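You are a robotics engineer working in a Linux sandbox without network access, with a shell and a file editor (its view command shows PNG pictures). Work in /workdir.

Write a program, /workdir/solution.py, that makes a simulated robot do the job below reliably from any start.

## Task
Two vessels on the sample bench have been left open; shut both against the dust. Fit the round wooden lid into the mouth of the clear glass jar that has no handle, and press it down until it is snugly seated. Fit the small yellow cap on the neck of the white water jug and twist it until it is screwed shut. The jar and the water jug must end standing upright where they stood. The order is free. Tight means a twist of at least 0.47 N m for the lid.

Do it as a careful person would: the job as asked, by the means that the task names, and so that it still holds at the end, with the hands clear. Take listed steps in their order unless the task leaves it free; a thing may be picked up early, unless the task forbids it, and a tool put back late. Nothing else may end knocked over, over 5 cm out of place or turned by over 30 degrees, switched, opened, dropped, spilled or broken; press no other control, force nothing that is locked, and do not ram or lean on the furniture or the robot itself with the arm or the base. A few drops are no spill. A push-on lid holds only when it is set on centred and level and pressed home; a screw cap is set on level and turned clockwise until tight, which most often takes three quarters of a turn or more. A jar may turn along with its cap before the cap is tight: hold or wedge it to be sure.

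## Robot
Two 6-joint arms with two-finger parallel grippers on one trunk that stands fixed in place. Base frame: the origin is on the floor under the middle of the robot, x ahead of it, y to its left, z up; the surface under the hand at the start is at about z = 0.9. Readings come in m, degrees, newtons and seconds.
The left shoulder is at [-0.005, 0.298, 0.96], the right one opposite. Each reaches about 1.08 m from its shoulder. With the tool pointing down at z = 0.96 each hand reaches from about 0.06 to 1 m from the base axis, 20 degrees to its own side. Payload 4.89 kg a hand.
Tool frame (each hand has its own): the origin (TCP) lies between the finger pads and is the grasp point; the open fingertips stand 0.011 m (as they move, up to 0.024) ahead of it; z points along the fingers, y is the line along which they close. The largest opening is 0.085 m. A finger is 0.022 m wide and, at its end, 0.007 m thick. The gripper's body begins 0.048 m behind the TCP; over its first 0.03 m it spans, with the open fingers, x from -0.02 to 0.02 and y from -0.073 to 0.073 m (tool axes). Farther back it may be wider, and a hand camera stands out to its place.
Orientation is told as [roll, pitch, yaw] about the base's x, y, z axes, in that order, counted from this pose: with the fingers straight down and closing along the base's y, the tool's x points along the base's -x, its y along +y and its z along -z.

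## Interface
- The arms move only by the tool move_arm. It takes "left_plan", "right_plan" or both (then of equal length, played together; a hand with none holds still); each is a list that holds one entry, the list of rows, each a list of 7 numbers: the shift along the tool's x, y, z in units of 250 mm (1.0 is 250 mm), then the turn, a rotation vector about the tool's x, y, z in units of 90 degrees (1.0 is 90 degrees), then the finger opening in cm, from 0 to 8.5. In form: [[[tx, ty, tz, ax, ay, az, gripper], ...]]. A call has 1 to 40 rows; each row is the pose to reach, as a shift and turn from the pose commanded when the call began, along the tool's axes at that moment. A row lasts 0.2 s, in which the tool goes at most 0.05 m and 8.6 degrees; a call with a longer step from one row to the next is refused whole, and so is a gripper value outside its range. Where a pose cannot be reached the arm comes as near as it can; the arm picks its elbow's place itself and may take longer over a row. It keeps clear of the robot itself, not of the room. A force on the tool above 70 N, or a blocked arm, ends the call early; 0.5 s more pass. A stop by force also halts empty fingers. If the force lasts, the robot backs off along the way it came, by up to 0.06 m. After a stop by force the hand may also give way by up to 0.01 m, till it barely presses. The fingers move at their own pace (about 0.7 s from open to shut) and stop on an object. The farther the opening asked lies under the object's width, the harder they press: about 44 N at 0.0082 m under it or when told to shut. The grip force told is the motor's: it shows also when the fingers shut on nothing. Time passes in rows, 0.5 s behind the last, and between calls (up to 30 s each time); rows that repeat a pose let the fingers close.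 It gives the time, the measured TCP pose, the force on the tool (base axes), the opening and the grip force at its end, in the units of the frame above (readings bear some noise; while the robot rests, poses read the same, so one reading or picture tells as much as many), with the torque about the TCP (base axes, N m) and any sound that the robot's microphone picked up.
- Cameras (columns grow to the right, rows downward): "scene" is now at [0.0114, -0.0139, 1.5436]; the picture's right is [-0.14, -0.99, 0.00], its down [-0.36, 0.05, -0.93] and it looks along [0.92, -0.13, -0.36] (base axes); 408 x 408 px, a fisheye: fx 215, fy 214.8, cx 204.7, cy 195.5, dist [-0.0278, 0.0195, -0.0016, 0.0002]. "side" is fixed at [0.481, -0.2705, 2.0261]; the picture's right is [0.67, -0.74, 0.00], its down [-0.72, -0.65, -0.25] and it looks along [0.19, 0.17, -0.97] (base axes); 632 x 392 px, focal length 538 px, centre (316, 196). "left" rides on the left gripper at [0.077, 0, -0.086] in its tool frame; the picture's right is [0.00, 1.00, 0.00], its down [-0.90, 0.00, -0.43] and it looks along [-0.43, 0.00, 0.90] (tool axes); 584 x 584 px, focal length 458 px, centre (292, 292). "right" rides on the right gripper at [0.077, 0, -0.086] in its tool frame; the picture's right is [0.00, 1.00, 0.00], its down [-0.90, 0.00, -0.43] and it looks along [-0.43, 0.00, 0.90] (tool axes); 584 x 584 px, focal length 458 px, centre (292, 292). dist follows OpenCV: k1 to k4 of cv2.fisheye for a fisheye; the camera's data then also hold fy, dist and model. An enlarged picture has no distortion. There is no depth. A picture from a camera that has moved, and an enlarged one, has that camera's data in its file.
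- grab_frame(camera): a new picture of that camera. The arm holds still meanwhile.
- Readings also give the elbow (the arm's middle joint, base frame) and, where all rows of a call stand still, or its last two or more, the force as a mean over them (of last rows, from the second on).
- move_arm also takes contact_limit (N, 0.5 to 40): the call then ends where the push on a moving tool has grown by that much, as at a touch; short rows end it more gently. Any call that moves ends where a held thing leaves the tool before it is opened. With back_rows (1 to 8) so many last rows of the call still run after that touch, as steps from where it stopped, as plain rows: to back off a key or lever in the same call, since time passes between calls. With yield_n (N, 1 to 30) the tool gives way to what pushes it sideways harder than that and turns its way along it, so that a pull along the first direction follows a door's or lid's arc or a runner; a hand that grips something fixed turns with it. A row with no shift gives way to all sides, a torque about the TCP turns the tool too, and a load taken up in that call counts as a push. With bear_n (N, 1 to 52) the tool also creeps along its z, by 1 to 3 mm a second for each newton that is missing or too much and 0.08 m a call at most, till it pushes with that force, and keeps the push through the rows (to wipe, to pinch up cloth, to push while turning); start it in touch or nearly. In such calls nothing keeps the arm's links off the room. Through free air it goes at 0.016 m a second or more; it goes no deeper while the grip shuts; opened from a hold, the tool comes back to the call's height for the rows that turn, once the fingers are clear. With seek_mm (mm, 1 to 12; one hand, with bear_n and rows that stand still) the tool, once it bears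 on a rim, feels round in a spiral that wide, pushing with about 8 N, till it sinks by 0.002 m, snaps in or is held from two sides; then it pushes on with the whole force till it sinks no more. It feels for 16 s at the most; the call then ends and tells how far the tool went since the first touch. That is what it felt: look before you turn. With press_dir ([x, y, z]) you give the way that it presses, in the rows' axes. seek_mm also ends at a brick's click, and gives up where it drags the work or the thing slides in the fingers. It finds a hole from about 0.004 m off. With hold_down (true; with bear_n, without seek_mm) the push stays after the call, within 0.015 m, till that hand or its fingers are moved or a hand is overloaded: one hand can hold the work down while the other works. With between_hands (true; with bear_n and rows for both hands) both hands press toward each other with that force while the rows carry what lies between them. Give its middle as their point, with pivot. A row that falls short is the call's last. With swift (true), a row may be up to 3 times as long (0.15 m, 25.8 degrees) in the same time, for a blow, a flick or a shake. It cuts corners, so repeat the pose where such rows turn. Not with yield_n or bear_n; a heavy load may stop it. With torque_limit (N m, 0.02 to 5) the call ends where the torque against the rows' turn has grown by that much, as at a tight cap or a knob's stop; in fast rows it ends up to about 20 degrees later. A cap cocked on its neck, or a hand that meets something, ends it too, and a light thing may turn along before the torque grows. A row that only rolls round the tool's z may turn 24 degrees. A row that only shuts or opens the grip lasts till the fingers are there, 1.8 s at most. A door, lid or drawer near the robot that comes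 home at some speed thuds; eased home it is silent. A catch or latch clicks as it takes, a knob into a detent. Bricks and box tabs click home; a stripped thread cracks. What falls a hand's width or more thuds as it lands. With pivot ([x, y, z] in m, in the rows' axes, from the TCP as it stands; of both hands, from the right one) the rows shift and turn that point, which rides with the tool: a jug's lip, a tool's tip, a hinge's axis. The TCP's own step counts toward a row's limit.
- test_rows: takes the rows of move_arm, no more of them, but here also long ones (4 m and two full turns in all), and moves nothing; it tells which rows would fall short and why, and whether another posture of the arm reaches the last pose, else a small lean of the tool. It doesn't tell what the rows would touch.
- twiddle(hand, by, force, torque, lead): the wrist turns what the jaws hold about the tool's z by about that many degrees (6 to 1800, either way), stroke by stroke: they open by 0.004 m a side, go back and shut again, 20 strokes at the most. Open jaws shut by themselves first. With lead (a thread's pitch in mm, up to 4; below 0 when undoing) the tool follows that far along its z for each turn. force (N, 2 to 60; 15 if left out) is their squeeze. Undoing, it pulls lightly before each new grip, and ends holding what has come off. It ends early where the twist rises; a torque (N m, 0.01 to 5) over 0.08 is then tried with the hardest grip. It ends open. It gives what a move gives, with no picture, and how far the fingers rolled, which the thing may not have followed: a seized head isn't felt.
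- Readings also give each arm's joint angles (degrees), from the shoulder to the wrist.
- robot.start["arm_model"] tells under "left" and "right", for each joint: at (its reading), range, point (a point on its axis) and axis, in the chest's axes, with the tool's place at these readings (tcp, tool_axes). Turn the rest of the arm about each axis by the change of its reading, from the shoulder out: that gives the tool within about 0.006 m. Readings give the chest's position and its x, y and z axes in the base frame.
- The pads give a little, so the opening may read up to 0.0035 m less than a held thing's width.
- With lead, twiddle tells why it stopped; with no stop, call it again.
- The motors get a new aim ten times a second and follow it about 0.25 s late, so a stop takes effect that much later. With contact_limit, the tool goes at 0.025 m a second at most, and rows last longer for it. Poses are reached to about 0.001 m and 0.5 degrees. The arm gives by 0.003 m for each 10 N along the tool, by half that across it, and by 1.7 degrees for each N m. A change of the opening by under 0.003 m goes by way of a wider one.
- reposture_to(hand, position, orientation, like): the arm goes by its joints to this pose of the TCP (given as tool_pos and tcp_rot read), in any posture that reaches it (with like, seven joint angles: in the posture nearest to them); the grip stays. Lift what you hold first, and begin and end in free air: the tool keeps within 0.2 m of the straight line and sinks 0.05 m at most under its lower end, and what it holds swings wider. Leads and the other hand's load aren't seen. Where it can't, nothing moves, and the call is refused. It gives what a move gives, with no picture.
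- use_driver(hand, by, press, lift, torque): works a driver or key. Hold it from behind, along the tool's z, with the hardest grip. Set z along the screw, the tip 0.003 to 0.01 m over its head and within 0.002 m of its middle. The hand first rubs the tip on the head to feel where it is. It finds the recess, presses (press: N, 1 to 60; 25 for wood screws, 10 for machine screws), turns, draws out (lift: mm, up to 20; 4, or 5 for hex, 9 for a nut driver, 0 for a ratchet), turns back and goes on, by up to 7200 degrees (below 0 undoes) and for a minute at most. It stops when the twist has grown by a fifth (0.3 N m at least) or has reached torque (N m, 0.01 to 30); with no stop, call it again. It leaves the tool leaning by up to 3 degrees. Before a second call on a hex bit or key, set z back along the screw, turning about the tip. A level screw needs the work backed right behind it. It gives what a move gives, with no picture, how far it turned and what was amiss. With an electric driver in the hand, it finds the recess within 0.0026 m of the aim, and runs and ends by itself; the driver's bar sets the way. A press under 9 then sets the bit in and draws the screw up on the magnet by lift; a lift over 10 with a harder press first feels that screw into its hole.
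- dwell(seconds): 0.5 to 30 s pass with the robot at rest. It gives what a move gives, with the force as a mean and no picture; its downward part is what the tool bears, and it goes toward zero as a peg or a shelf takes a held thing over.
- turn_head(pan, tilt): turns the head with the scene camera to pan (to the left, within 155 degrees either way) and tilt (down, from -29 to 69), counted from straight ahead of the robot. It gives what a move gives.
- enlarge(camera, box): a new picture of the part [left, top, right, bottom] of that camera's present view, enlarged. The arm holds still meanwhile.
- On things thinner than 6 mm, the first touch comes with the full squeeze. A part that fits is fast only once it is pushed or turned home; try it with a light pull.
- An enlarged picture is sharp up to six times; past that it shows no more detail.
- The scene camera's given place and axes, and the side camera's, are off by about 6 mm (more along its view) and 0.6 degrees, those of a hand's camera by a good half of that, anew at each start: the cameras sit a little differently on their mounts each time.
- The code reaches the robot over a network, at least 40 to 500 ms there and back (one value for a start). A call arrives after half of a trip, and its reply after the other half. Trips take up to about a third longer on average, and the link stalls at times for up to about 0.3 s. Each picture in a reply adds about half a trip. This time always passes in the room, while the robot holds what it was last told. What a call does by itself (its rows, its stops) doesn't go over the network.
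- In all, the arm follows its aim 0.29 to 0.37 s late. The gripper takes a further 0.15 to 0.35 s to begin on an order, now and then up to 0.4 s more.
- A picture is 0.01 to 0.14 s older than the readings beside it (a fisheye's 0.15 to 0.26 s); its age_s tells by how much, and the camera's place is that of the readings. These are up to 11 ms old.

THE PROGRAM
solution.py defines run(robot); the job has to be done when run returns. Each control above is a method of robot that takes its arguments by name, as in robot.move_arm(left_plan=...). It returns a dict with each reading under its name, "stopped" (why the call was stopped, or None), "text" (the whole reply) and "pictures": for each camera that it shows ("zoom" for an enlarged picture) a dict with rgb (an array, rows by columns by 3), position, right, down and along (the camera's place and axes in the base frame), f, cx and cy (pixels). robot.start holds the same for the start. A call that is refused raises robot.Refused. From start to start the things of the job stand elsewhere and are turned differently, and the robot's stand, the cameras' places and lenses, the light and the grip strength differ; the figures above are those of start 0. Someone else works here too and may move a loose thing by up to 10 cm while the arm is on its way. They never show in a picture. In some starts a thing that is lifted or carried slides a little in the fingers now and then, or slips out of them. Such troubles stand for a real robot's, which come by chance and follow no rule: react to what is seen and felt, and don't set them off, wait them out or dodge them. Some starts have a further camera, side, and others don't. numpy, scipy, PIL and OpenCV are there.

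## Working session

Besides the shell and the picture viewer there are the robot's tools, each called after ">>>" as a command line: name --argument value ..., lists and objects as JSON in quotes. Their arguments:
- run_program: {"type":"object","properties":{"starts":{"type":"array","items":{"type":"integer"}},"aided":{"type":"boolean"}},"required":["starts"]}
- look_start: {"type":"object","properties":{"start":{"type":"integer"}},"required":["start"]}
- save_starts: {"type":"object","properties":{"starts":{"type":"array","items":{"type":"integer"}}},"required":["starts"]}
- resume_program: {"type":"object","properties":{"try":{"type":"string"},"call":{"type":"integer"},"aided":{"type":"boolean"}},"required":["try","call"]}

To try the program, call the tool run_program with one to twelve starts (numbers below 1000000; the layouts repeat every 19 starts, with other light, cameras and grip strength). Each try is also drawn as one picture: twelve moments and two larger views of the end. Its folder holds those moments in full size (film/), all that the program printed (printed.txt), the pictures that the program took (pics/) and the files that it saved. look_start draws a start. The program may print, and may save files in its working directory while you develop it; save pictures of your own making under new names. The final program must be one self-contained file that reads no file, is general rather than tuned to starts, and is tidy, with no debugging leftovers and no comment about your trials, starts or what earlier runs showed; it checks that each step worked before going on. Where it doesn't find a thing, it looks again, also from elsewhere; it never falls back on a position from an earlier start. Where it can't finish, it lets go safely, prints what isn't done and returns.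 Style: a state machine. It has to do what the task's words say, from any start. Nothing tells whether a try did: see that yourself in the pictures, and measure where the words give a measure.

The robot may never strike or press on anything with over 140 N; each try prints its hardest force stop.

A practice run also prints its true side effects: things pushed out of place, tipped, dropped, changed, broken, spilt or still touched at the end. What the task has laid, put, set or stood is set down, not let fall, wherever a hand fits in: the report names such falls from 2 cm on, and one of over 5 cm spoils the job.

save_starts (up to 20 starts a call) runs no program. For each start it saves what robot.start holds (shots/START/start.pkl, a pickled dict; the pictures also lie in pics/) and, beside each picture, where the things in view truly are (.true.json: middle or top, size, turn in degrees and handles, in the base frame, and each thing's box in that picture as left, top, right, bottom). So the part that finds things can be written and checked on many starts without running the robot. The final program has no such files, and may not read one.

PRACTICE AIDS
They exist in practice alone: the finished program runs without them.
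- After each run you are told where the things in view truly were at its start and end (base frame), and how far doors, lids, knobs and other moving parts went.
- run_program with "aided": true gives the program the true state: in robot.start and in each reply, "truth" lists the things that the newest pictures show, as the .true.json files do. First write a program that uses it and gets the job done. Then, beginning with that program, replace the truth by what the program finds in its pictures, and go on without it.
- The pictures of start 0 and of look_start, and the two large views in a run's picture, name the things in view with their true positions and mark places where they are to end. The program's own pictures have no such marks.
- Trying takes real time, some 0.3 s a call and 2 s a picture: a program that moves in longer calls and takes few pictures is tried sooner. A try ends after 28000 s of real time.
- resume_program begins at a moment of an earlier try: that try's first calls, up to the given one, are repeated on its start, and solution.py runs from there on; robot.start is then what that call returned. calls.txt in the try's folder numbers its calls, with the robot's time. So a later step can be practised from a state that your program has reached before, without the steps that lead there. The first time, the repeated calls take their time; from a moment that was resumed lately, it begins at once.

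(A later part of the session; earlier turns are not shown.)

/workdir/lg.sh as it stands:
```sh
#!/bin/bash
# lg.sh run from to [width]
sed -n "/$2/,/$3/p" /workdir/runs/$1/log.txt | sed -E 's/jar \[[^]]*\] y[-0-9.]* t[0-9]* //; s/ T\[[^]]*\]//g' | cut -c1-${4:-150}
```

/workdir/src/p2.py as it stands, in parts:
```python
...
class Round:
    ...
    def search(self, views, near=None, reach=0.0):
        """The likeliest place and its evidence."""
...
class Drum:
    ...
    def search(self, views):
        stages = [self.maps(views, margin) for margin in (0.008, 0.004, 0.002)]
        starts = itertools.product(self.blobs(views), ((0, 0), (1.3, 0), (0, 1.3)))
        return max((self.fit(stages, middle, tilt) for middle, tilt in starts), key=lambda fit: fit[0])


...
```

```bash
cd /workdir && sed -n 298,462p src/p4.py
```

```text
        for distance, way in itertools.product((0.025, 0.05, 0.08, 0.12), circle(12)):
            path = at(lid, BENCH + 0.012) + np.linspace(0.25, 1, 6)[:, None] * distance * way
            if room.inland(path[-1]) > LID_RADIUS + 0.02 and room.clearance(path, LID_RADIUS, ["lid"])[0] > 0.003:
                targets.append((max(self.lid_axes(path[-1], BENCH).values()), distance, path[-1, :2]))
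        ease, _, target = max(targets, key=lambda target: target[0] - 3 * target[1], default=(0, 0, lid))
        if ease < 0.2:
            raise Trouble("there is no room for both hands near the lid")
        hand, tips, (start, end) = self.over_lid(BENCH, lid, target)
        self.hover_alone(hand, start)
        if self.spot("lid", lid_at(BENCH), [arms.look(hand)]) > 0.008:
            return self.judge_lid
        self.touch_top(hand, start)
        arms.bear(hand, tips, 8)
        arms.go({hand: arms.aim[hand].shifted(end.place - start.place)}, step=0.004, contact_limit=14)
        arms.rise([hand])
        self.spot("lid", lid_at(BENCH), [arms.look(hand)])
        return self.judge_lid

    def grasp_lid(self):
        arms, stance = self.arms, stance_at(self.room.places["lid"], BENCH + LID_GRIP, self.axis)
        arms.go(clasping(lifted(stance, stance[2] + 0.07), LID_OPENING), contact_limit=4)
        if not self.still_there("lid", lid_at(BENCH), [arms.look(hand) for hand in HANDS]):
            self.hands_over_lid(stance, LID_OPENING)
            return self.again(self.judge_lid, "the lid kept moving")
        self.clasp = Clasp(arms, stance, LID_OPENING)
        self.clasp.close()
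        self.clasp.rest = stance
        self.clasp.carry(lifted(stance))
        return self.hover_lid

    def hover_lid(self):
        arms, clasp, jar = self.arms, self.clasp, self.room.places["jar"]
        eases = self.lid_axes(jar, LID_SEAT)
        axis = max(eases, key=lambda axis: eases[axis] - abs(axis - clasp.stance[3]) / 300)
        if eases[axis] < 0:
            raise Trouble("there is no room for both hands at the jar")
        for z in (CARRY_HEIGHT, JAR_TOP + LID_GRIP + 0.012):
            clasp.carry(stance_at(jar, z, axis))
            views = [arms.look(hand) for hand in HANDS]
            for view in views:
                view.hide(drum(clasp.stance, LID_RADIUS, z - LID_GRIP, z - LID_GRIP + LID_HEIGHT))
            if self.spot("jar", JAR, views) > 0.006:
                clasp.carry(lifted(clasp.stance))
                return self.again(self.hover_lid, "the jar kept moving")
            self.room.places["jar"] = jar
        return self.seat_lid

    def seat_lid(self):
        """Lowers the lid in small steps; wherever it bears on the rim, it is moved away from that side."""
        arms, clasp, jar = self.arms, self.clasp, self.room.places["jar"]
        foot, axis = JAR_TOP + 0.003, clasp.stance[3]
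        clasp.carry(stance_at(jar, foot + LID_GRIP, axis))
        aim = 2 * jar - np.mean([arms.pose(hand).place[:2] for hand in HANDS], axis=0)
        for _ in range(20):
            foot -= 0.0015
            clasp.carry(stance_at(aim, foot + LID_GRIP, axis))
            if clasp.load() > 3:
                if foot < LID_SEAT + 0.0045:
                    return self.release_lid
                torque = sum(arms.torque(hand, arms.pose(hand).local(at(aim, foot))) for hand in HANDS)
                side = np.cross(UP, torque)[:2]
                foot += 0.003
                clasp.carry(stance_at(aim, foot + LID_GRIP, axis))
                aim = aim - 0.0015 * side / np.linalg.norm(side)
            if foot < LID_SEAT - 0.006 or apart(aim, jar) > 0.012:
                break
        raise Trouble("the lid did not go into the jar's mouth")

    def release_lid(self):
        self.room.places["lid"], self.lid_height = self.clasp.stance[:2], LID_SEAT + LID_GRIP
        self.clasp.release()
        self.clasp = None
        self.arms.rise(HANDS)
        return self.press_lid

    def press_lid(self):
        arms = self.arms
        hand, tips, (pose,) = self.over_lid(LID_SEAT, self.room.places["jar"])
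        self.hover_alone(hand, pose)
        if self.spot("jar", lid_at(LID_SEAT), [arms.look(hand)]) > 0.007:
            return self.again(self.press_lid, "the jar kept moving")
        proud = self.touch_top(hand, pose)
        if proud < 0.003:
            for force in (15, 35, 35):
                arms.bear(hand, tips, force)
            proud = arms.pose(hand).place[2] - pose.place[2]
            arms.unload(hand)
        arms.rise([hand])
        if proud > 0.002:
            return self.again(self.fetch_lid, "the lid did not go home in the jar")
        self.done.add("lid")
        return self.next_task

    def pinching(self, axis):
        """The stance that pinches the lid as it lies, and the hands' roll once they have brought it level."""
        up = self.lid_up
        slope = -np.degrees(np.arctan2(up @ heading(axis), max(up[2], 0.5)))
        roll = -np.degrees(np.arcsin(np.clip(up @ heading(axis + 90), -1, 1)))
        stance = stance_at(self.room.places["lid"], max(self.lid_height, BENCH + 0.012), axis, slope, np.clip(roll, -45, 45))
        return stance, stance[5] - roll

    def fits_lid(self, place):
        return (self.room.inland(place) > 0.045
                and self.room.clearance(at(place, BENCH + 0.02)[None], LID_RADIUS, ["lid"])[0] > 0.003)

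    def lid_spots(self):
        """Places and axes at which the lid could be laid, the nearest first."""
        places = sorted(bench_grid(0.025).reshape(-1, 3), key=lambda place: apart(place, self.room.places["lid"]))
        return itertools.product(filter(self.fits_lid, places), CROSS_AXES)

    def landing(self, roll):
        """The nearest way to roll the lid over, if there is one."""
        ways = (rolling_over(place, axis, roll) for place, axis in self.lid_spots())
        return next((way for way in ways if all(self.fits_lid(stance) for stance in way[::6])
                     and all(self.clasp_ease(stance, SHUT) > 0.1 for stance in way[::3])), None)

    def fetch_lid(self):
        """Pinches a lid that lies askew or hemmed in, and lays it flat at the nearest roomy place."""
        stances = [self.pinching(axis)[0] for axis in LID_AXES]
        eases = {stance[3]: self.clasp_ease(stance, SHUT) - abs(stance[4]) / 40 - abs(stance[3] - 90) / 1000
                 for stance in stances if abs(stance[4]) < 8}
        axis = max(eases, key=eases.get)
        if self.clasp_ease(self.pinching(axis)[0], SHUT) < 0:
            return self.again(self.slide_lid, "there is no room for both hands at the lid")
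        if not self.hands_over_lid(self.pinching(axis)[0], SHUT):
            return self.again(self.judge_lid, "the lid kept moving")
        stance, roll = self.pinching(axis)
        rests = (stance_at(place, BENCH + LID_GRIP, axis, 0, roll) for place, axis in self.lid_spots())
        rest = next((rest for rest in rests if apart(rest, stance) > 0.05 and self.clasp_ease(rest, LID_OPENING) > 0.5), None)
        if rest is None:
            raise Trouble("there is no clear place for the lid")
        self.clasp = Clasp(self.arms, stance, SHUT)
        self.clasp.close()
        self.clasp.rest = rest
        self.clasp.carry(lifted(stance, max(CARRY_HEIGHT, stance[2] + 0.045)))
        self.clasp.carry(stance_at(stance, self.clasp.stance[2], axis, 0, roll))
        return self.note("the lid lay askew")

    def flip_lid(self):
        """Pinches the upturned lid with the hands rolled one way, rolls them the other way, and lets it roll over."""
        for roll, sense in itertools.product((30, 45, 15, 0), (1, -1)):
            starts = [stance_at(self.room.places["lid"], BENCH + 0.014, axis, 0, -sense * roll) for axis in LID_AXES]
            start = max(starts, key=lambda stance: self.clasp_ease(stance, SHUT) - abs(stance[3] - 90) / 1000)
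            way = self.clasp_ease(start, SHUT) > 0.1 and self.landing(sense * (FLIP_TILT - roll))
            if way:
                break
        else:
            return self.fetch_lid
        if not self.hands_over_lid(start, SHUT):
            return self.again(self.judge_lid, "the lid kept moving")
        start[:2] = self.room.places["lid"]
        clasp = self.clasp = Clasp(self.arms, start, SHUT)
        clasp.close()
        clasp.rest = start
        for stance in (start, way[0]):
            clasp.carry(lifted(stance, CARRY_HEIGHT + 0.03))
        clasp.lower(way[0])
        sunk = way[0][2] - clasp.stance[2]
        for stance in way:
            sunk += np.clip(0.00018 * ((14 if stance[2] > BENCH + 0.04 else 5) - clasp.load()), -0.002, 0.002)
            clasp.carry(lifted(stance, max(stance[2] - sunk, BENCH + 0.008)), step=0.004)
        clasp.rest = None
        return self.note("the lid lay upside down")

    # ------------------------------------------------------------ the cap
```

```bash
cd /workdir && cat src/p0.py src/p3.py
```

```text
"""Shuts the glass jar with its wooden lid, and the water jug with its screw cap.

The lid is wider than a gripper opens, so both hands carry it between their fingertips. The cap is run down in
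the right hand's grip and then tightened with the fingertips pressed on its top, which also pins the jug.
Lengths are in metres, angles in degrees and forces in newtons, in the base frame unless said otherwise.
"""
import itertools

import cv2
import numpy as np
from scipy import ndimage
from scipy.optimize import least_squares
from scipy.spatial.transform import Rotation

HANDS = ("left", "right")
SIDE = {"left": 1, "right": -1}
UP = np.array([0.0, 0.0, 1.0])
OPEN, SHUT = 0.085, 0.0
FINGER_HALF_WIDTH = 0.011

BENCH = 0.9
TRAVEL_HEIGHT, CARRY_HEIGHT = BENCH + 0.27, BENCH + 0.222
JAR_RADIUS, JAR_TOP = 0.05, BENCH + 0.164
LID_RADIUS, LID_HEIGHT, PLUG_HEIGHT = 0.05, 0.025, 0.0085
MOUTH_RADIUS, MOUTH_TOP, NECK_TOP = 0.021, BENCH + 0.186, BENCH + 0.198
CAP_RADIUS, CAP_HEIGHT = 0.024, 0.022
LID_SEAT = JAR_TOP - PLUG_HEIGHT
CAP_SEAT = BENCH + 0.181


class Trouble(Exception):
    """A step did not work out."""


# ---------------------------------------------------------------- geometry

def heading(angle):
    return np.array([np.cos(np.radians(angle)), np.sin(np.radians(angle)), 0.0])


def at(place, z):
    return np.array([place[0], place[1], z])


def apart(a, b):
    """The level distance between two places."""
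    return np.hypot(a[0] - b[0], a[1] - b[1])


def box(xs, ys, zs):
    return np.array(list(itertools.product(xs, ys, zs)), float)


def circle(count):
    """Level directions, evenly spread."""
    return np.array([heading(angle) for angle in np.linspace(0, 360, count, endpoint=False)])


def drum(place, radius, foot, top):
    """Points round the foot and the top of an upright cylinder."""
    return np.vstack([at(place, z) + radius * circle(60) for z in (foot, top)])


def fingertip(opening):
    """How far the fingertips stand ahead of the TCP."""
    return np.sqrt(0.05715**2 - (opening / 2 - 0.005) ** 2) - 0.0321


class Pose:
    """A hand's place, its roll, pitch and yaw, and its opening."""

    def __init__(self, place, angles, opening):
        self.place, self.angles, self.opening = np.array(place, float), np.array(angles, float), opening
        self.axes = Rotation.from_euler("xyz", self.angles, degrees=True).as_matrix() * [-1, 1, -1]

    @staticmethod
    def putting(local, point, yaw, lean, opening):
        """The pose that puts a point of the tool on a point of the room; the fingers lean towards the yaw."""
        turned = Pose(point, (0, -lean, yaw), opening)
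        return turned.shifted(-turned.axes @ local)

    def point(self, local):
        return self.place + np.asarray(local) @ self.axes.T

    def local(self, point):
        return (point - self.place) @ self.axes

    def shifted(self, shift):
        return Pose(self.place + shift, self.angles, self.opening)

    def raised(self, z):
        return self.shifted(max(z - self.place[2], 0) * UP)

    def opened(self, opening):
        return Pose(self.place, self.angles, opening)

    def turned(self, pivot, turn):
        """Turned by roll, pitch and yaw about a point of the tool."""
        turned = Pose(self.place, self.angles + turn, self.opening)
        return turned.shifted(self.point(pivot) - turned.point(pivot))

    def towards(self, other, share):
        return Pose(self.place + share * (other.place - self.place),
                    self.angles + share * (other.angles - self.angles), other.opening)


class Arm:
    """An arm's joints for a pose of its hand: whether it reaches, and the room that it takes up."""

    UPPER, FORE, LONGEST = 0.425, 0.392, 0.808

    def __init__(self, hand, pose):
        self.pose = pose
        wrist = pose.point((0, 0, -0.242))
        offset = wrist - self.shoulder(hand)
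        swing = self.bearing(hand, wrist) + SIDE[hand] * np.degrees(np.arcsin(min(0.134 / np.hypot(*offset[:2]), 1)))
        ahead, across = heading(swing), heading(swing + 90)
        back = np.cross(across, pose.axes[:, 2])
        knuckle = wrist + 0.1 * back / np.linalg.norm(back)
        end = knuckle + SIDE[hand] * 0.127 * across
        out, up = (end - self.shoulder(hand)) @ ahead, end[2] - self.shoulder(hand)[2]
        length = np.hypot(out, up)
        bend = np.arccos(np.clip((self.UPPER**2 + length**2 - self.FORE**2) / (2 * self.UPPER * length), -1, 1))
        rise = np.arctan2(up, out) + bend
        elbow = self.shoulder(hand) + self.UPPER * (np.cos(rise) * ahead + np.sin(rise) * UP)
        self.links = (elbow, end, knuckle, wrist, pose.point((0, 0, -0.11)))
        self.reaches = length < self.LONGEST and out > 0.15 and abs(pose.angles[2] - swing) < 172.5

    @staticmethod
    def shoulder(hand):
        return np.array([0.06, 0.42 * SIDE[hand], 0.96])

    @staticmethod
    def bearing(hand, place):
        """The heading from the shoulder to a place."""
        offset = place[:2] - Arm.shoulder(hand)[:2]
        return np.degrees(np.arctan2(offset[1], offset[0]))

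    def hand_points(self):
        """Points on the surface of the fingers, the gripper and its camera."""
        tip, half = fingertip(self.pose.opening), self.pose.opening / 2
        levels = ((tip, 0.011, half + 0.008), (tip - 0.012, 0.011, half + 0.01), (tip - 0.025, 0.014, half + 0.018),
                  (tip - 0.04, 0.018, half + 0.03), (-0.048, 0.02, max(half + 0.031, 0.06)), (-0.075, 0.02, 0.068))
        points = [box((-x, x), np.linspace(-y, y, 7), (z,)) for z, x, y in levels]
        points.append(box((-0.055, -0.03, 0.03, 0.055, 0.075, 0.097), (-0.022, 0, 0.022), (-0.078, -0.112)))
        return self.pose.point(np.vstack(points))

    def spheres(self):
        """Centres and radii of spheres that stand for the hand and the forearm."""
        links = np.vstack([np.linspace(a, b, 6) for a, b in zip(self.links, self.links[1:])])
        points = self.hand_points()
        return np.vstack([points, links]), np.append(np.zeros(len(points)), np.full(len(links), 0.042))


def gap_between(poses):
    """The least distance between the two arms."""
    (a, a_radii), (b, b_radii) = (Arm(hand, poses[hand]).spheres() for hand in HANDS)
    return (np.linalg.norm(a[:, None] - b, axis=2) - a_radii[:, None] - b_radii).min()


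def within_reach(poses):
    return all(Arm(hand, pose).reaches for hand, pose in poses.items())


# ---------------------------------------------------------------- moving

REST = {hand: Pose((0.36, 0.36 * SIDE[hand], BENCH + 0.34), (0, 0, 0), OPEN) for hand in HANDS}


class Arms:
    """Moves the hands through poses in the base frame, and takes their pictures."""

    GIVE = np.array([0.0003, 0.0003, 0.0005])
    ROWS_A_CALL = 24

    def __init__(self, robot):
        self.robot, self.readings = robot, robot.start
        self.aim = {hand: self.pose(hand).opened(OPEN) for hand in HANDS}
        self.cameras = {hand: Camera(robot.start["pictures"][hand], self.pose(hand)) for hand in HANDS}
        for hand in HANDS:
            balance(self.look(hand, robot.start), robot.start["pictures"][hand]["rgb"])

    def pose(self, hand):
        roll, pitch, yaw = self.readings[hand + "_tcp_rot"]
        middle = -25 * SIDE[hand]
        angles = (roll, pitch, (yaw - middle + 180) % 360 - 180 + middle)
        return Pose(self.readings[hand + "_tool_pos"], angles, self.readings[hand + "_width"])

    def force(self, hand):
        return np.array(self.readings[hand + "_contact_force"])

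    def torque(self, hand, pivot):
        """The torque on the hand about a point of the tool."""
        return self.readings[hand + "_ft_torque"] - np.cross(self.pose(hand).axes @ pivot, self.force(hand))

    def look(self, hand, reply=None):
        reply = reply or self.robot.grab_frame(camera=hand)
        view = View(self.cameras[hand], self.pose(hand), reply["pictures"][hand]["rgb"])
        other = HANDS[hand == "left"]
        points = Arm(other, self.pose(other)).hand_points()
        if ((points - view.place) @ view.axes[2]).min() > 0.02:
            view.hide(points)
        return view

    def move(self, *stations, step=0.04, turn=7.0, rest=0, **options):
        """Goes straight from station to station (each a pose by hand); tells whether the way was cut short."""
        rows, last = [], {hand: self.aim[hand] for hand in stations[0]}
        for station in stations:
            count = int(np.ceil(max(max(np.linalg.norm(pose.place - last[hand].place) / step,
                                        abs(pose.angles - last[hand].angles).sum() / turn, 1)
                                    for hand, pose in station.items())))
            rows += [{hand: last[hand].towards(pose, k / count) for hand, pose in station.items()}
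                     for k in range(1, count + 1)]
            last = station
        calls = [rows[k:k + self.ROWS_A_CALL] for k in range(0, len(rows), self.ROWS_A_CALL)]
        calls[-1] += [last] * rest
        for call in calls:
            plans = {hand + "_plan": [[self.row(self.aim[hand], row[hand]) for row in call]] for hand in last}
            self.readings = self.robot.move_arm(**plans, **options)
            self.aim.update(call[-1])
            if self.readings["stopped"] or not all(self.arrived(hand) for hand in last):
                for hand in last:
                    self.aim[hand] = self.pose(hand).shifted(-self.force(hand) * self.GIVE).opened(call[-1][hand].opening)
                return True
        for hand in last:
            if np.linalg.norm(self.force(hand)) < 2:
                self.aim[hand] = self.pose(hand).towards(self.aim[hand], 0.5)
        return False

    @staticmethod
    def row(start, pose):
        turn = Rotation.from_matrix(start.axes.T @ pose.axes).as_rotvec(degrees=True)
        return [float(value) for value in (*start.local(pose.place) / 0.25, *turn / 90, pose.opening * 100)]

    def arrived(self, hand):
        pose, aim, load = self.pose(hand), self.aim[hand], np.linalg.norm(self.force(hand))
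        return (np.linalg.norm(pose.place - aim.place) < 0.008 + 0.001 * load
                and abs(pose.angles - aim.angles).max() < 2.5 + 0.2 * load)

    def go(self, *stations, **options):
        if self.move(*stations, **options):
            raise Trouble("a hand was stopped on its way")

    def touch(self, station, limit=3.0):
        """Feels its way to the station; tells whether it met something."""
        return self.move(station, step=0.0015, contact_limit=limit)

    def rise(self, hands, z=TRAVEL_HEIGHT):
        """Straight up, or as near to that as the arm reaches; a stop for a thing left behind is passed over."""
        for _ in range(3):
            station = {hand: self.aim[hand].raised(z) for hand in hands if self.aim[hand].place[2] < z - 0.005}
            for hand in station:
                for _ in range(15):
                    if not Arm(hand, station[hand]).reaches:
                        station[hand] = station[hand].shifted(-0.01 * heading(Arm.bearing(hand, station[hand].place)))
            if not station or not self.move(station, step=0.03):
                return
        raise Trouble("a hand could not be raised")

    def way_to(self, station):
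        """The first of some ways to a station that is in reach and keeps the arms apart, if there is one."""
        start = {hand: self.aim[hand] for hand in station}
        turned = {hand: Pose(start[hand].place, pose.angles, pose.opening) for hand, pose in station.items()}
        shifted = {hand: Pose(pose.place, start[hand].angles, pose.opening) for hand, pose in station.items()}
        drawn_in = {hand: Pose((0.42, 0.24 * SIDE[hand], TRAVEL_HEIGHT + 0.04), pose.angles, pose.opening)
                    for hand, pose in shifted.items()}
        spun = {hand: Pose(drawn_in[hand].place, pose.angles, pose.opening) for hand, pose in station.items()}
        for way in ([station], [turned, station], [shifted, station], [drawn_in, spun, station]):
            passed = [{hand: a[hand].towards(b[hand], share) for hand in station}
                      for a, b in zip([start] + way, way) for share in np.linspace(0.1, 1, 10)]
            if all(within_reach(poses) and gap_between({**self.aim, **poses}) > 0.015 for poses in passed):
                return way
        return None

    def travel(self, station):
        """Goes to a station over the things on the bench; where both hands cannot go at once, they take turns."""
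        self.rise(station)
        way = self.way_to(station)
        if way or len(station) == 1:
            self.go(*way or [station])
        else:
            for hand, poses in (("right", REST), ("left", station), ("right", station)):
                self.travel({hand: poses[hand]})

    def adjust(self, hand, pivot, shift, turn=(0, 0, 0), rate=5.0, rest=3):
        """A small shift and a small turn about a point of the tool."""
        pose = self.aim[hand].turned(pivot, turn).shifted(np.clip(shift, -0.012, 0.012))
        return self.move({hand: pose}, step=0.004, turn=rate, rest=rest)

    def bear(self, hand, pivot, force, turn=0.0):
        """Works towards a plumb push of this force, while turning clockwise about a point of the tool."""
        return self.adjust(hand, pivot, (self.force(hand) - force * UP) * self.GIVE, (0, 0, -turn))

    def unload(self, hand):
        for _ in range(6):
            if self.force(hand)[2] > 4:
                self.bear(hand, np.zeros(3), max(self.force(hand)[2] - 20, 0))

    def feel_in(self, hand):
        """Lets the robot feel round a rim, bearing straight down, till what the hand holds sinks over it."""
        aim = self.aim[hand]
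        self.readings = self.robot.move_arm(**{hand + "_plan": [[self.row(aim, aim)] * 3]}, bear_n=8, seek_mm=7,
                                            press_dir=[float(value) for value in -UP @ aim.axes])
        self.aim[hand] = self.pose(hand).opened(aim.opening)

    def set_opening(self, hands, opening):
        self.move({hand: self.aim[hand].opened(opening) for hand in hands}, rest=3)


def stance_at(place, z, axis, slope=0.0, roll=0.0):
    """Two hands face to face: the point between their fingertips, the heading and the slope of the line from the
    right hand to the left one, and their roll about that line."""
    return np.array([place[0], place[1], z, axis, slope, roll])


def lifted(stance, z=CARRY_HEIGHT):
    return stance_at(stance, z, *stance[3:])


def clasping(stance, opening, gap=0.008, skew=0.0):
    """Both hands' poses at a stance, their fingertips this gap away from the lid's edge and this far out of line."""
    axis, slope, roll = stance[3:]
    corner = np.array([-FINGER_HALF_WIDTH, 0, fingertip(opening)])
    line = np.cos(np.radians(slope)) * heading(axis) + np.sin(np.radians(slope)) * UP
    out = (np.sqrt(LID_RADIUS**2 - opening**2 / 4) + gap) * line + skew * heading(axis + 90)
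    poses = {}
    for hand, side in SIDE.items():
        tilt = Rotation.from_euler("yxy", (-Clasp.LEAN, -side * roll, side * slope), degrees=True)
        pose = Pose(stance[:3] + side * out, tilt.as_euler("xyz", degrees=True) + (0, 0, axis - 90 - 90 * side), opening)
        poses[hand] = pose.shifted(-pose.axes @ corner)
    return poses


class Clasp:
    """Holds the lid between both hands' fingertips with an even squeeze, and knows where to set it down."""

    LEAN, SQUEEZE = 12, 20

    def __init__(self, arms, stance, opening):
        """Lowers the hands from above to either side of the lid."""
        self.arms, self.stance, self.opening = arms, stance, opening
        self.gap, self.skew, self.rest = 0.007, 0.0, None
        arms.go(self.poses(lifted(stance, stance[2] + 0.02)), contact_limit=4)
        arms.go(self.poses(stance), step=0.003, contact_limit=4)

    def poses(self, stance):
        return clasping(stance, self.opening, self.gap, self.skew)

    def push(self):
        """The squeeze along the line between the hands, and the shear across it."""
        force = (self.arms.force("left") - self.arms.force("right")) / 2
        return force @ heading(self.stance[3]), force @ heading(self.stance[3] + 90)

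    def load(self):
        """How hard the lid bears on what is under it."""
        return sum(self.arms.force(hand)[2] for hand in HANDS)

    def close(self):
        self.gap = -0.003
        for _ in range(10):
            self.move(self.stance, step=0.002)
            squeeze, shear = self.push()
            if abs(squeeze - self.SQUEEZE) < 3 and abs(shear) < 1.5:
                return
        if squeeze < self.SQUEEZE / 2:
            raise Trouble("the lid was not felt between the hands")

    def move(self, stance, step=0.01):
        """Goes straight to a stance, and trims the hold for the next move; tells whether it was stopped."""
        way = np.linspace(self.stance, stance, int(abs(stance - self.stance)[3:] @ (0.5, 0.5, 0.25)) + 2)
        stopped = self.arms.move(*map(self.poses, way[1:]), step=step, turn=12, rest=3)
        self.stance = min(np.linspace(self.stance, stance, 100), key=self.distance) if stopped else stance
        squeeze, shear = self.push()
        self.gap = max(self.gap + np.clip(0.00025 * (squeeze - self.SQUEEZE), -0.002, 0.002), -0.013)
        self.skew = np.clip(self.skew + 0.00015 * shear, -0.003, 0.003)
        return stopped

    def distance(self, stance):
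        return sum(np.linalg.norm(pose.place - self.arms.pose(hand).place) for hand, pose in self.poses(stance).items())

    def carry(self, stance, step=0.01):
        stopped = self.move(stance, step)
        if self.push()[0] < 3:
            self.rest = None
            raise Trouble("the lid slipped from the hands")
        if stopped:
            raise Trouble("the hands were stopped while they carried the lid")

    def lower(self, stance):
        """Goes down in small steps, from a little above a stance, till the lid bears."""
        for z in stance[2] + np.arange(0.008, -0.011, -0.002):
            if self.move(lifted(stance, z)) or self.load() > 3:
                return

    def set_down(self):
        if apart(self.stance, self.rest) > 0.015:
            self.move(lifted(self.stance, max(self.stance[2], CARRY_HEIGHT)))
            self.move(lifted(self.rest))
        self.lower(self.rest)

    def release(self):
        """Draws the hands apart; the stop that comes as the lid leaves them is passed over."""
        self.gap, self.rest = 0.008, None
        for _ in range(2):
            if not self.arms.move(self.poses(self.stance), step=0.003, rest=2):
                return
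```

```bash
cd /workdir && cat src/p1.py src/p2.py
```

```text
# ---------------------------------------------------------------- pictures

class Camera:
    """A hand's camera: its lens, and its place and axes in the tool's frame."""

    def __init__(self, picture, pose):
        self.place = (picture["position"] - pose.place) @ pose.axes
        self.axes = Rotation.from_matrix([picture[k] for k in ("right", "down", "along")]).as_matrix() @ pose.axes
        self.focal = picture["f"]
        self.middle = np.array([picture["cx"], picture["cy"]]) - 0.5
        self.error, self.gains = np.zeros(6), np.ones(3, np.float32)

    def mount(self):
        """Place and axes, put right by the mount's error (a shift and a turn in the camera's axes)."""
        return self.place + self.error[:3] @ self.axes, Rotation.from_rotvec(self.error[3:]).as_matrix() @ self.axes


class View:
    """A hand camera's picture, as colours relative to the bench's wood."""

    WOOD = np.array([190, 166, 129], np.float32)

    def __init__(self, camera, pose, rgb):
        self.camera, self.pose = camera, pose
        self.plain = cv2.GaussianBlur(self.restored(rgb), (0, 0), 0.8)
        log = np.log(self.plain + 6)
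        self.light = log.mean(axis=2)
        self.warm = log[..., 0] - log[..., 2]
        self.red = log[..., 0] - log[..., 1]
        self.open = np.ones(self.light.shape, np.float32)
        self.hide_fingers()
        woody = (self.warm > 0.18) & (self.warm < 0.62) & (self.light > 4.2) & (self.open > 0)
        for channel in (self.light, self.warm, self.red):
            channel -= np.median(channel[woody]) if woody.any() else 0.0

    def restored(self, rgb):
        """The picture without the camera's cast; where only its red is burnt out, the green and blue tell it."""
        red, green, blue = cv2.split(rgb * self.camera.gains)
        likely = 1.07 * green * np.minimum((green + 6) / (blue + 6), 1.6) ** 0.25
        burnt = (rgb[..., 0] > 250) & (rgb[..., 1] < 215)
        return cv2.merge([np.where(burnt, np.maximum(red, likely), red), green, blue])

    @property
    def place(self):
        return self.pose.point(self.camera.mount()[0])

    @property
    def axes(self):
        return self.camera.mount()[1] @ self.pose.axes.T

    def project(self, points):
        seen = (points - self.place) @ self.axes.T
        return seen[..., :2] / np.maximum(seen[..., 2:], 1e-3) * self.camera.focal + self.camera.middle

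    def on_bench(self, pixels):
        """Where the pixels' rays meet the bench."""
        rays = np.column_stack([(pixels - self.camera.middle) / self.camera.focal, np.ones(len(pixels))]) @ self.axes
        return self.place + rays * (BENCH - self.place[2]) / np.minimum(rays[:, 2:], -1e-3)

    def hide(self, points):
        """Leaves out the part of the picture that a body with these corners covers."""
        hull = cv2.convexHull(np.clip(self.project(points), -1e4, 1e4).astype(np.int32))
        cv2.fillConvexPoly(self.open, hull, 0)
        cv2.polylines(self.open, [hull], True, 0, 14)

    def hide_fingers(self):
        tip, half = fingertip(self.pose.opening), self.pose.opening / 2
        parts = [box((-0.02, 0.02), (-0.04, 0.04), (-0.06, -0.048))]
        for side in (-1, 1):
            parts.append(box((-0.011, 0.011), (side * half, side * (half + 0.008)), (tip - 0.04, tip)))
            parts.append(np.vstack([box((-0.015, 0.015), (side * half, side * (half + 0.012)), (tip - 0.025,)),
                                    box((-0.02, 0.02), (side * half, side * (half + 0.022)), (tip - 0.046,)),
                                    box((-0.02, 0.02), (side * 0.005, side * 0.07), (-0.07,))]))
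        for corners in parts:
            self.hide(self.pose.point(corners))

    def shade(self):
        """Rises where a thing's glass lies over the bench."""
        return -self.light

    def lid_colour(self):
        return np.clip(self.warm / 0.3, 0, 1) * (self.warm < 0.75) * (abs(self.red - 0.2 * self.warm) < 0.07)

    def yellow(self):
        beyond_wood = self.warm - self.red - np.minimum(2 * self.red, 0.28) - 0.11
        return np.clip(beyond_wood / 0.28, 0, 1) * (abs(self.red - 0.05) < 0.3) * (self.light > -2)

    def white(self):
        return np.clip(-self.warm / 0.2, 0, 1) * (self.warm > -0.55) * (self.red > -0.25) * (self.light > -1.3)

    def hollow(self):
        """Rises inside the jug's mouth, which is grey like its plastic, but darker."""
        return np.clip(-self.warm / 0.25, 0, 1) * (self.warm > -0.62) * (self.light > -1.6) * (0.6 - self.light)

    def wood(self):
        """1 where the bare bench shows, also through glass."""
        warm, red = (cv2.GaussianBlur(c, (0, 0), 1.5) for c in (self.warm, self.red))
        mask = (warm > -0.15) & (warm < 0.17) & (abs(red - 0.3 * warm) < 0.05) & (self.light > -1.1)
        mask = cv2.morphologyEx(mask.astype(np.uint8), cv2.MORPH_OPEN, np.ones((5, 5), np.uint8))
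        return mask * self.open


def balance(view, rgb):
    """Sets the gains of a view's camera, such that the bench in its picture has the colour of wood."""
    pixels = view.project(box(np.arange(0.42, 0.9, 0.005), np.arange(-0.4, 0.3, 0.005), (BENCH,)))
    colours = np.column_stack([sample(channel, pixels) for channel in cv2.split(cv2.blur(rgb + np.float32(1), (3, 3)))])
    colours = colours[sample(view.open, pixels) > 0.9]
    if len(colours) > 400:
        _, green, blue = np.median(colours[colours[:, 1] >= np.percentile(colours[:, 1], 40)], axis=0)
        wood = colours[(abs(np.log(colours[:, 2] / colours[:, 1] * green / blue)) < 0.08) & (colours[:, 1] > green / 2)]
        red = green * np.percentile(wood[:, 0] / wood[:, 1], 50 + 45 * (wood[:, 0] > 250).mean())
        view.camera.gains = View.WOOD / np.float32([red, green, blue])


def sample(image, pixels):
    """The image's values at the pixels, 0 outside of it."""
    flat = np.clip(pixels, -1e4, 1e4).astype(np.float32).reshape(-1, 2)
    rows = np.resize(flat, (len(flat) // 1024 + 1, 1024, 2))
    return cv2.remap(image, rows, None, cv2.INTER_LINEAR).ravel()[:len(flat)].reshape(pixels.shape[:-1])


def bench_grid(step):
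    """Points on the bench within the arms' reach."""
    xs, ys = np.meshgrid(np.arange(0.26, 1.06, step), np.arange(-0.66, 0.6, step), indexing="ij")
    return np.dstack([xs, ys, np.full(xs.shape, BENCH)])


def grain_matches(views):
    """Pixels of two views that show the same speck of the bench's grain."""
    step, half, slack = 0.001, 14, 14
    grid = bench_grid(step)
    maps = []
    for view in views:
        pixels = np.vstack([view.project(strip).astype(np.float32) for strip in np.array_split(grid, 10)])
        near = np.vstack([np.linalg.norm(strip - view.place, axis=2) < 0.68 for strip in np.array_split(grid, 10)])
        light = sample(view.light, pixels)
        usable = cv2.blur(np.float32(near & (sample(view.wood(), pixels) > 0.5)), (2 * half + 9,) * 2) > 0.97
        usable[:half + slack], usable[-half - slack:] = False, False
        usable[:, :half + slack], usable[:, -half - slack:] = False, False
        maps.append((cv2.GaussianBlur(light, (0, 0), 1.0) - cv2.GaussianBlur(light, (0, 0), 5.0), usable))
    matches = []
    for i, j in itertools.combinations(range(len(views)), 2):
        (first, usable_first), (second, usable_second) = maps[i], maps[j]
        specks = cv2.goodFeaturesToTrack(first, 70, 0.01, 18, mask=np.uint8(usable_first & usable_second), blockSize=9)
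        found = []
        for col, row in () if specks is None else specks[:, 0].astype(int):
            patch = first[row - half:row + half + 1, col - half:col + half + 1]
            wide = half + slack
            likeness = cv2.matchTemplate(second[row - wide:row + wide + 1, col - wide:col + wide + 1],
                                         patch, cv2.TM_CCOEFF_NORMED)
            r, c = np.unravel_index(likeness.argmax(), likeness.shape)
            if likeness[r, c] > 0.7 and 0 < min(r, c) and max(r, c) < 2 * slack:
                shift = [r + vertex(*likeness[r - 1:r + 2, c]) - slack, c + vertex(*likeness[r, c - 1:c + 2]) - slack, 0]
                found.append((grid[row, col], grid[row, col] + step * np.array(shift)))
        if found:
            found = np.array(found)
            matches.append((views[i], views[i].project(found[:, 0]), views[j], views[j].project(found[:, 1])))
    return matches


def vertex(before, peak, after):
    """The offset of a sampled peak from its middle sample."""
    return 0.5 * (before - after) / np.minimum(before - 2 * peak + after, -1e-9)


def calibrate(cameras, views):
    """Finds each camera's mounting error, such that all views agree on the bench's grain."""
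    matches = grain_matches(views)
    spread = np.array([0.003] * 3 + [0.006] * 3)

    def misfit(scaled):
        for camera, error in zip(cameras, scaled.reshape(-1, 6)):
            camera.error = error * spread
        gaps = [(a.on_bench(in_a) - b.on_bench(in_b))[:, :2].ravel() for a, in_a, b, in_b in matches]
        return np.concatenate([gap / 0.001 for gap in gaps] + [scaled])

    scaled = np.zeros(6 * len(cameras))
    for loss in ("soft_l1", "cauchy"):
        scaled = least_squares(misfit, scaled, loss=loss).x
    misfit(scaled)


# ---------------------------------------------------------------- finding things

class Round:
    """An upright round thing: its radius at the foot and at the top, and the colour that sets it off."""

    def __init__(self, radii, heights, colour, contrast):
        self.radii, self.heights, self.colour, self.contrast = radii, heights, colour, contrast

    def outline(self, view, places, count):
        """Points of the silhouette at each place, the level directions out of it, and which of them count."""
        (r0, r1), (z0, z1) = self.radii, self.heights
        towards = view.place[:2] - places
        facing = np.arctan2(towards[:, 1], towards[:, 0])[:, None]
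        widened = r0 + (r1 - r0) * (view.place[2] - z0) / (z1 - z0)
        grazing = np.arccos(np.minimum(widened / (np.linalg.norm(towards, axis=1) + 1e-9), 1))[:, None]
        around = np.linspace(-np.pi, np.pi, count, endpoint=False)[None]
        rises = np.linspace(0.05, 0.95, int(count * (z1 - z0) / (2 * np.pi * r1)))[None]
        ones = np.ones_like(grazing)
        angle = facing + np.hstack([around * ones, grazing + 0 * rises, -grazing + 0 * rises])
        rise = np.hstack([abs(around) >= grazing, rises * ones, rises * ones])
        counts = np.hstack([around * ones < 9, (grazing > 0.3) & (rises > 0), (grazing > 0.3) & (rises > 0)])
        outward = np.dstack([np.cos(angle), np.sin(angle), 0 * angle])
        points = outward * (r0 + (r1 - r0) * rise)[..., None]
        points[..., :2] += places[:, None]
        points[..., 2] = z0 + (z1 - z0) * rise
        return points, outward, counts

    def evidence(self, views, places, margin):
        """For each place, how plainly the views show this thing's silhouette there (1 at best)."""
        total, weight = np.zeros(len(places)), np.zeros(len(places))
        for view in views:
            points, outward, counts = self.outline(view, places, 24)
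            colour = cv2.GaussianBlur(self.colour(view).astype(np.float32), (0, 0), 1.2)
            inner, outer = view.project(points - margin * outward), view.project(points + margin * outward)
            counts = counts & (sample(view.open, inner) * sample(view.open, outer) > 0.9)
            step = np.clip((sample(colour, inner) - sample(colour, outer)) / self.contrast, -1, 1)
            total += (step * counts).mean(axis=1)
            weight += counts.mean(axis=1)
        return total / np.maximum(weight + 0.1 * len(views), 0.8)

    def peaks(self, views, margin, near=None, reach=0.0):
        """The likeliest places, best first, on the whole bench or within reach of near."""
        grid = bench_grid(1.25 * min(margin, 0.008))[..., :2]
        inside = np.linalg.norm(grid - near[:2], axis=2) <= reach if near is not None else np.ones(grid.shape[:2], bool)
        evidence = np.full(inside.shape, -1.0)
        parts = np.array_split(grid[inside], inside.sum() // 4000 + 1)
        evidence[inside] = np.concatenate([self.evidence(views, part, margin) for part in parts])
        tops = inside & (evidence == ndimage.maximum_filter(evidence, 5))
        return grid[tops][np.argsort(-evidence[tops])[:12]]

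    def search(self, views, near=None, reach=0.0):
        """The likeliest place and its evidence."""
        places = self.peaks(views, 0.004 if near is None else 0.0024, near, reach)
        around = box(range(-3, 4), range(-3, 4), (0,))[:, :2]
        for step, margin in ((0.002, 0.002), (0.0007, 0.0015)):
            trials = places[:, None] + step * around
            evidence = self.evidence(views, trials.reshape(-1, 2), margin).reshape(len(places), -1)
            places = trials[np.arange(len(places)), evidence.argmax(axis=1)]
        return places[evidence.max(axis=1).argmax()], evidence.max()

    def refine(self, views, place):
        """The place at which the silhouette lies best on the edges in the views."""
        place = np.array(place[:2], float)
        colours = [self.colour(view).astype(np.float32) for view in views]
        for span in (0.004, 0.0025):
            offsets = np.linspace(-span, span, 21)
            rows, shifts = [], []
            for view, colour in zip(views, colours):
                points, outward, counts = (a[0] for a in self.outline(view, place[None], 120))
                pixels = view.project(points[:, None] + offsets[:, None] * outward[:, None])
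                fall = -np.gradient(ndimage.uniform_filter1d(sample(colour, pixels), 3, axis=0), axis=1)
                peak = fall[:, 1:-1].argmax(axis=1) + 1
                index = np.arange(len(peak))
                before, most, after = (fall[index, peak + k] for k in (-1, 0, 1))
                good = (counts & (sample(view.open, pixels).min(axis=1) > 0.9) & (most >= np.maximum(before, after))
                        & (most > 0.05 * self.contrast))
                shifts.append((offsets[peak] + vertex(before, most, after) * span / 10)[good])
                rows.append(np.column_stack([outward[:, :2], np.ones(len(peak))])[good])
            rows, shifts = np.vstack(rows), np.concatenate(shifts)
            fit = least_squares(lambda p: np.append(rows @ p - shifts * 1000, p * [0.3, 0.3, 1]), np.zeros(3),
                                loss="cauchy", f_scale=0.6)
            place += fit.x[:2] / 1000
        return place


class Mouth(Round):
    """The water jug's open mouth: a level ring on top of white plastic."""

    def outline(self, view, places, count):
        outward = circle(count) * np.ones((len(places), 1, 1))
        points = outward * self.radii[1] + np.column_stack([places, np.full(len(places), self.heights[1])])[:, None]
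        return points, outward, np.ones(points.shape[:2], bool)

    def evidence(self, views, places, margin):
        plastic, weight = np.zeros(len(places)), np.full(len(places), 1e-6)
        for view in views:
            rim, outward, _ = self.outline(view, places, 8)
            pixels = view.project(np.hstack([rim - 0.025 * UP, rim - 0.004 * outward]))
            plastic += sample(view.white() * view.open, pixels).sum(axis=1)
            weight += sample(view.open, pixels).sum(axis=1)
        return super().evidence(views, places, margin) * np.minimum(1.2 * plastic / weight, 1) ** 2


class Drum:
    """A round thing that may lie any way up: its radius, its height and its colour."""

    WAYS = circle(24)[:, :2]

    def __init__(self, radius, height, colour):
        self.radius, self.colour = radius, colour
        self.rims = drum((0, 0), radius, -height / 2, height / 2)[::2]

    def maps(self, views, margin):
        """Each view, its colour blurred by about this margin on the bench, and the margin in pixels."""
        spans = [margin * view.camera.focal / (view.place[2] - BENCH) for view in views]
        return [(view, cv2.GaussianBlur(self.colour(view).astype(np.float32), (0, 0), 0.7 * span), span)
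                for view, span in zip(views, spans)]

    def blobs(self, views):
        """The middles of the few places that the most views show in this colour."""
        cells = bench_grid(0.012)[:, :, None] + np.arange(0.012, 0.23, 0.018)[:, None] * UP
        total, weight = np.zeros(cells.shape[:3]), np.full(cells.shape[:3], 1.5)
        for view, colour, _ in self.maps(views, self.radius / 2):
            pixels = view.project(cells)
            total += sample(colour * view.open, pixels)
            weight += sample(view.open, pixels)
        share = total / weight
        tops = share == ndimage.maximum_filter(share, 9)
        return cells[tops][np.argsort(-share[tops])[:3]]

    def evidence(self, maps, middles, turns):
        """For each middle and turn, how plainly the views show the silhouette (1 at best)."""
        points = middles[:, None] + self.rims @ turns.as_matrix().transpose(0, 2, 1)
        total, weight = np.zeros(len(middles)), np.zeros(len(middles))
        for view, colour, span in maps:
            pixels = view.project(points)
            edge = np.take_along_axis(pixels, (pixels @ self.WAYS.T).argmax(axis=1)[..., None], axis=1)
            inner, outer = edge - span * self.WAYS, edge + span * self.WAYS
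            counts = sample(view.open, inner) * sample(view.open, outer) > 0.9
            total += ((sample(colour, inner) - sample(colour, outer)) * counts).mean(axis=1) / 0.7
            weight += counts.mean(axis=1)
        return total / np.maximum(weight + 0.1 * len(maps), 0.8)

    def fit(self, stages, middle, tilt):
        """Draws swarms of poses, each round the best ones of the last; gives the evidence, the middle and the axis."""
        random = np.random.default_rng(0)
        spread = np.array([0.01, 0.01, 0.01, 0.35, 0.35])
        best = np.array([[*middle, *tilt]])
        for maps, scale in zip(stages, (1, 0.3, 0.1)):
            for step in range(8):
                wider = random.normal(size=(200, 5)) * spread * scale * 0.6**step
                swarm = np.vstack([best, best[random.integers(len(best), size=200)] + wider])
                turns = Rotation.from_rotvec(np.pad(swarm[:, 3:], ((0, 0), (0, 1))))
                evidence = self.evidence(maps, swarm[:, :3], turns)
                best = swarm[np.argsort(-evidence)[:12]]
        axis = turns[evidence.argmax()].apply(UP)
        return evidence.max(), best[0, :3], axis * np.copysign(1, axis[2])

    def search(self, views):
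        stages = [self.maps(views, margin) for margin in (0.008, 0.004, 0.002)]
        starts = itertools.product(self.blobs(views), ((0, 0), (1.3, 0), (0, 1.3)))
        return max((self.fit(stages, middle, tilt) for middle, tilt in starts), key=lambda fit: fit[0])


def lid_at(foot):
    return Round((LID_RADIUS,) * 2, (foot + PLUG_HEIGHT, foot + LID_HEIGHT), View.lid_colour, 0.6)


def cap_at(foot):
    return Round((CAP_RADIUS - 0.001,) * 2, (foot, foot + CAP_HEIGHT - 0.001), View.yellow, 0.6)


def upside_down(view, foot):
    """Whether the cap with this foot shows its hollow: a dark ring within a bright rim."""
    rings = foot + CAP_HEIGHT * UP + np.arange(0.015, 0.0236, 0.0005)[:, None, None] * circle(36)
    brightness = np.median(sample(np.log(view.plain[..., 0] + 6), view.project(rings)), axis=1)
    return brightness[-6:].max() - brightness[:-5].min() > 0.15


JAR = Round((JAR_RADIUS - 0.001,) * 2, (BENCH, JAR_TOP), View.shade, 0.08)
MEASURING_JUG = Round((0.0505, 0.0585), (BENCH, BENCH + 0.144), View.shade, 0.08)
JUG = Round((0.055, 0.04), (BENCH + 0.02, BENCH + 0.16), View.white, 0.6)
MOUTH = Mouth((MOUTH_RADIUS,) * 2, (MOUTH_TOP,) * 2, View.hollow, 0.15)
LID = Drum(LID_RADIUS - 0.0005, LID_HEIGHT - PLUG_HEIGHT, View.lid_colour)
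CAP = Drum(CAP_RADIUS - 0.001, CAP_HEIGHT - 0.001, View.yellow)


class Grip:
    """How the cap sits in the fingers: its foot in the tool's frame, and the hand's lean at which it is level."""

    BODY = drum((0, 0), CAP_RADIUS - 0.001, 0, CAP_HEIGHT)

    def __init__(self, view, foot):
        """Starts from a view of the gripped cap while its foot still stands at a known point of the bench."""
        self.foot, self.lean = view.pose.local(foot) * [1, 0, 1], -view.pose.angles[1]
        self.seen = self.fit(view, self.fit(view, np.append(self.foot * 1000, self.lean)))
        view.camera.place[1] -= self.seen[1] / 1000
        self.seen[1] = 0

    def pixels(self, view, state):
        """Where the cap shows, for a state of its foot (in mm) and the lean."""
        holding = Pose.putting(state[:3] / 1000, np.zeros(3), 0, state[3], SHUT)
        return view.project(view.pose.point(holding.local(self.BODY)))

    def fit(self, view, guess):
        """The state at which the cap's silhouette lies best on the edge of the yellow."""
        ways, outline = circle(72)[:, :2], self.pixels(view, guess)
        middle = outline.mean(axis=0)
        radii = ((outline - middle) @ ways.T).max(axis=0)[:, None] + np.arange(-30, 30)
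        rays = middle + radii[..., None] * ways[:, None]

        def slope(image, blur):
            return ndimage.gaussian_filter1d(sample(image, rays), blur, axis=1, order=1)

        roughly = slope(np.clip(view.warm - view.red, 0, 1), 1.5).argmin(axis=1)[:, None]
        sharpness = np.hypot(slope(view.plain[..., 1], 1), 2.7 * slope(view.plain[..., 2], 1))
        edge = rays[np.arange(len(rays)), (sharpness * (abs(np.arange(60) - roughly) <= 5)).argmax(axis=1)]

        def misfit(state):
            outside = edge @ ways.T - (self.pixels(view, state) @ ways.T).max(axis=0)
            return np.append(outside.max(axis=1), (state - guess) / (3, 3, 3, 5))

        return least_squares(misfit, guess, loss="cauchy", f_scale=1.5).x

    def follow(self, view):
        """Takes in how far the cap has slid, and leaves the cap out of the view."""
        slid = (self.fit(view, self.fit(view, self.seen)) - self.seen) * [1, 0, 1, 1]
        if (abs(slid) > (2, 2, 2, 4)).any():
            self.seen, self.foot, self.lean = self.seen + slid, self.foot + slid[:3] / 1000, self.lean + slid[3]
        view.hide(view.pose.point(self.holding((0, 0), 0, 0).local(drum((0, 0), CAP_RADIUS, 0, CAP_HEIGHT))))

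    def holding(self, place, foot, yaw):
        """The pose that holds the cap level, with its foot at this place and height."""
        return Pose.putting(self.foot, at(place, foot), yaw, self.lean, SHUT)


class Room:
    """Where the things of the job stand, and how near a hand would come to them and to the other clutter."""

    STEP = 0.008
    BULK = {"jar": ((0.051, LID_SEAT + LID_HEIGHT),), "measuring jug": ((0.066, BENCH + 0.145),),
            "jug": ((0.058, BENCH + 0.17), (0.026, CAP_SEAT + CAP_HEIGHT)),
            "lid": ((LID_RADIUS, BENCH + LID_HEIGHT),), "cap": ((CAP_RADIUS, BENCH + CAP_HEIGHT),)}

    def __init__(self, views, places):
        """Clutter may stand wherever no view sees the bare bench past it."""
        self.places = places
        grid = bench_grid(self.STEP)
        self.origin = grid[0, 0] + self.STEP / 2 * UP
        cells = grid[:, :, None] + np.arange(self.STEP / 2, 0.3, self.STEP)[:, None] * UP
        bare, seen = np.zeros(cells.shape[:3]), np.zeros(cells.shape[:3])
        for view in views:
            pixels = view.project(cells)
            bare += sample(cv2.morphologyEx(view.wood(), cv2.MORPH_CLOSE, np.ones((9, 9))), pixels)
            seen += sample(view.open, pixels)
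        plain = ndimage.binary_opening(bare[..., 0] > np.maximum(0.75 * seen[..., 0], 0.5), np.ones((5, 5)))
        labels = ndimage.label(plain)[0]
        largest = labels == np.bincount(labels[plain], minlength=1).argmax()
        bench = cv2.fillConvexPoly(np.zeros(plain.shape, np.uint8), cv2.convexHull(np.argwhere(largest)[:, ::-1]), 1)
        self.to_edge = ndimage.distance_transform_edt(np.pad(bench, 1))[1:-1, 1:-1] * self.STEP
        cluttered = self.to_edge > 2.5 * self.STEP
        for name, place in places.items():
            cluttered &= np.linalg.norm(grid[..., :2] - place, axis=2) > self.BULK[name][0][0] + 0.012
        filled = np.cumprod(bare < 0.15 * seen + 0.4, axis=2) * cluttered[..., None] > 0
        self.to_any = (ndimage.distance_transform_edt(~filled) - 0.5) * self.STEP
        filled[..., int(0.1 / self.STEP):] = False
        self.to_low = (ndimage.distance_transform_edt(~filled) - 0.5) * self.STEP

    def look_up(self, field, points):
        return ndimage.map_coordinates(field, ((points - self.origin) / self.STEP).T[:field.ndim], order=1, mode="nearest")

    def inland(self, place):
        """How far a place lies from the bench's edge."""
        return self.look_up(self.to_edge, at(place, BENCH)[None])[0]

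    def clearance(self, points, radii=0.0, but=()):
        """The distance to what surely stands there, and to what may: tall clutter, and the measuring jug's handle."""
        def to_cylinder(place, radius, top):
            out, above = np.linalg.norm(points[:, :2] - place, axis=1) - radius, points[:, 2] - top
            return np.where(np.maximum(out, above) > 0, np.hypot(np.maximum(out, 0), np.maximum(above, 0)),
                            np.maximum(out, above))

        sure, maybe = [self.look_up(self.to_low, points)], [self.look_up(self.to_any, points)]
        for name, place in self.places.items():
            if name not in but:
                sure += [to_cylinder(place, *size) for size in self.BULK[name]]
        if "measuring jug" in self.places:
            maybe.append(to_cylinder(self.places["measuring jug"], 0.105, BENCH + 0.13))
        return (np.array(sure) - radii).min(), (np.array(maybe) - radii).min()

    def ease(self, poses, but=()):
        """How freely the hands fit at these poses: below 0 they do not, and at 1 they have ample room."""
        if not within_reach(poses):
            return -1.0
        sure, maybe = np.min([self.clearance(*Arm(hand, pose).spheres(), but) for hand, pose in poses.items()], axis=0)
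        if len(poses) == 2:
            sure = min(sure, gap_between(poses))
        return min(sure - 0.004, 0.02) / 0.02 * (0.85 + 0.15 * np.clip(maybe / 0.02, -1, 1))
```

```bash
cd /workdir && ls runs | tail -30 && ls runs/055 runs/054 && cat lg.sh && python3 - <<'E'
import glob,re,os
rows=[]
for f in sorted(glob.glob('runs/0[3-5]*/**/log.txt',recursive=True)):
    L=open(f).read().split('\n')
    g=None
    # grip force on cap
    st=None; seq=[]; 
    for i,l in enumerate(L):
        if l.startswith('=='):
            if st=='tighten_cap' and seq: rows.append((f,g,seq))
            st=l.split()[1]; seq=[]
        m=re.search(r'R \[([^\]]*)\] \[([^\]]*)\] F\[([^\]]*)\] T\[([^\]]*)\] w([\d.]+) g([\d.]+)',l)
        if m:
            last=(eval('['+m[1]+']'),eval('['+m[2]+']'),eval('['+m[3]+']'),float(m[5]),float(m[6]))
            if st=='run_cap_down' and 0.044<last[3]<0.05: g=last[4]
        if l.strip().startswith('twist '): seq.append((float(l.split()[1]),)+last)
    if st=='tighten_cap' and seq: rows.append((f,g,seq))
for f,g,s in rows[-70:]:
    b=max(s,key=lambda x:x[0])
    print(f[5:-8],'G',g,'n',len(s),'best %.2f'%b[0],'w0 %.4f w %.4f g%.0f z %.4f lean %.0f Fz %.0f'%(s[min(3,len(s)-1)][4],b[4],b[5],b[1][2],b[2][1],b[3][2]),[x[0] for x in s[4:]])
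E
```

```text
053_start104
053_start105
053_start106
053_start107
053_start108
053_start109
054_start110
054_start111
054_start112
054_start113
054_start114
054_start115
054_start116
054_start117
054_start118
054_start2001
054_start2002
054_start2003
055_start114
055_start2004
055_start2005
055_start2006
055_start2007
055_start2008
055_start2009
055_start2010
055_start2011
055_start2012
055_start2013
055_start2015ls: cannot access 'runs/055': No such file or directory
ls: cannot access 'runs/054': No such file or directory
```

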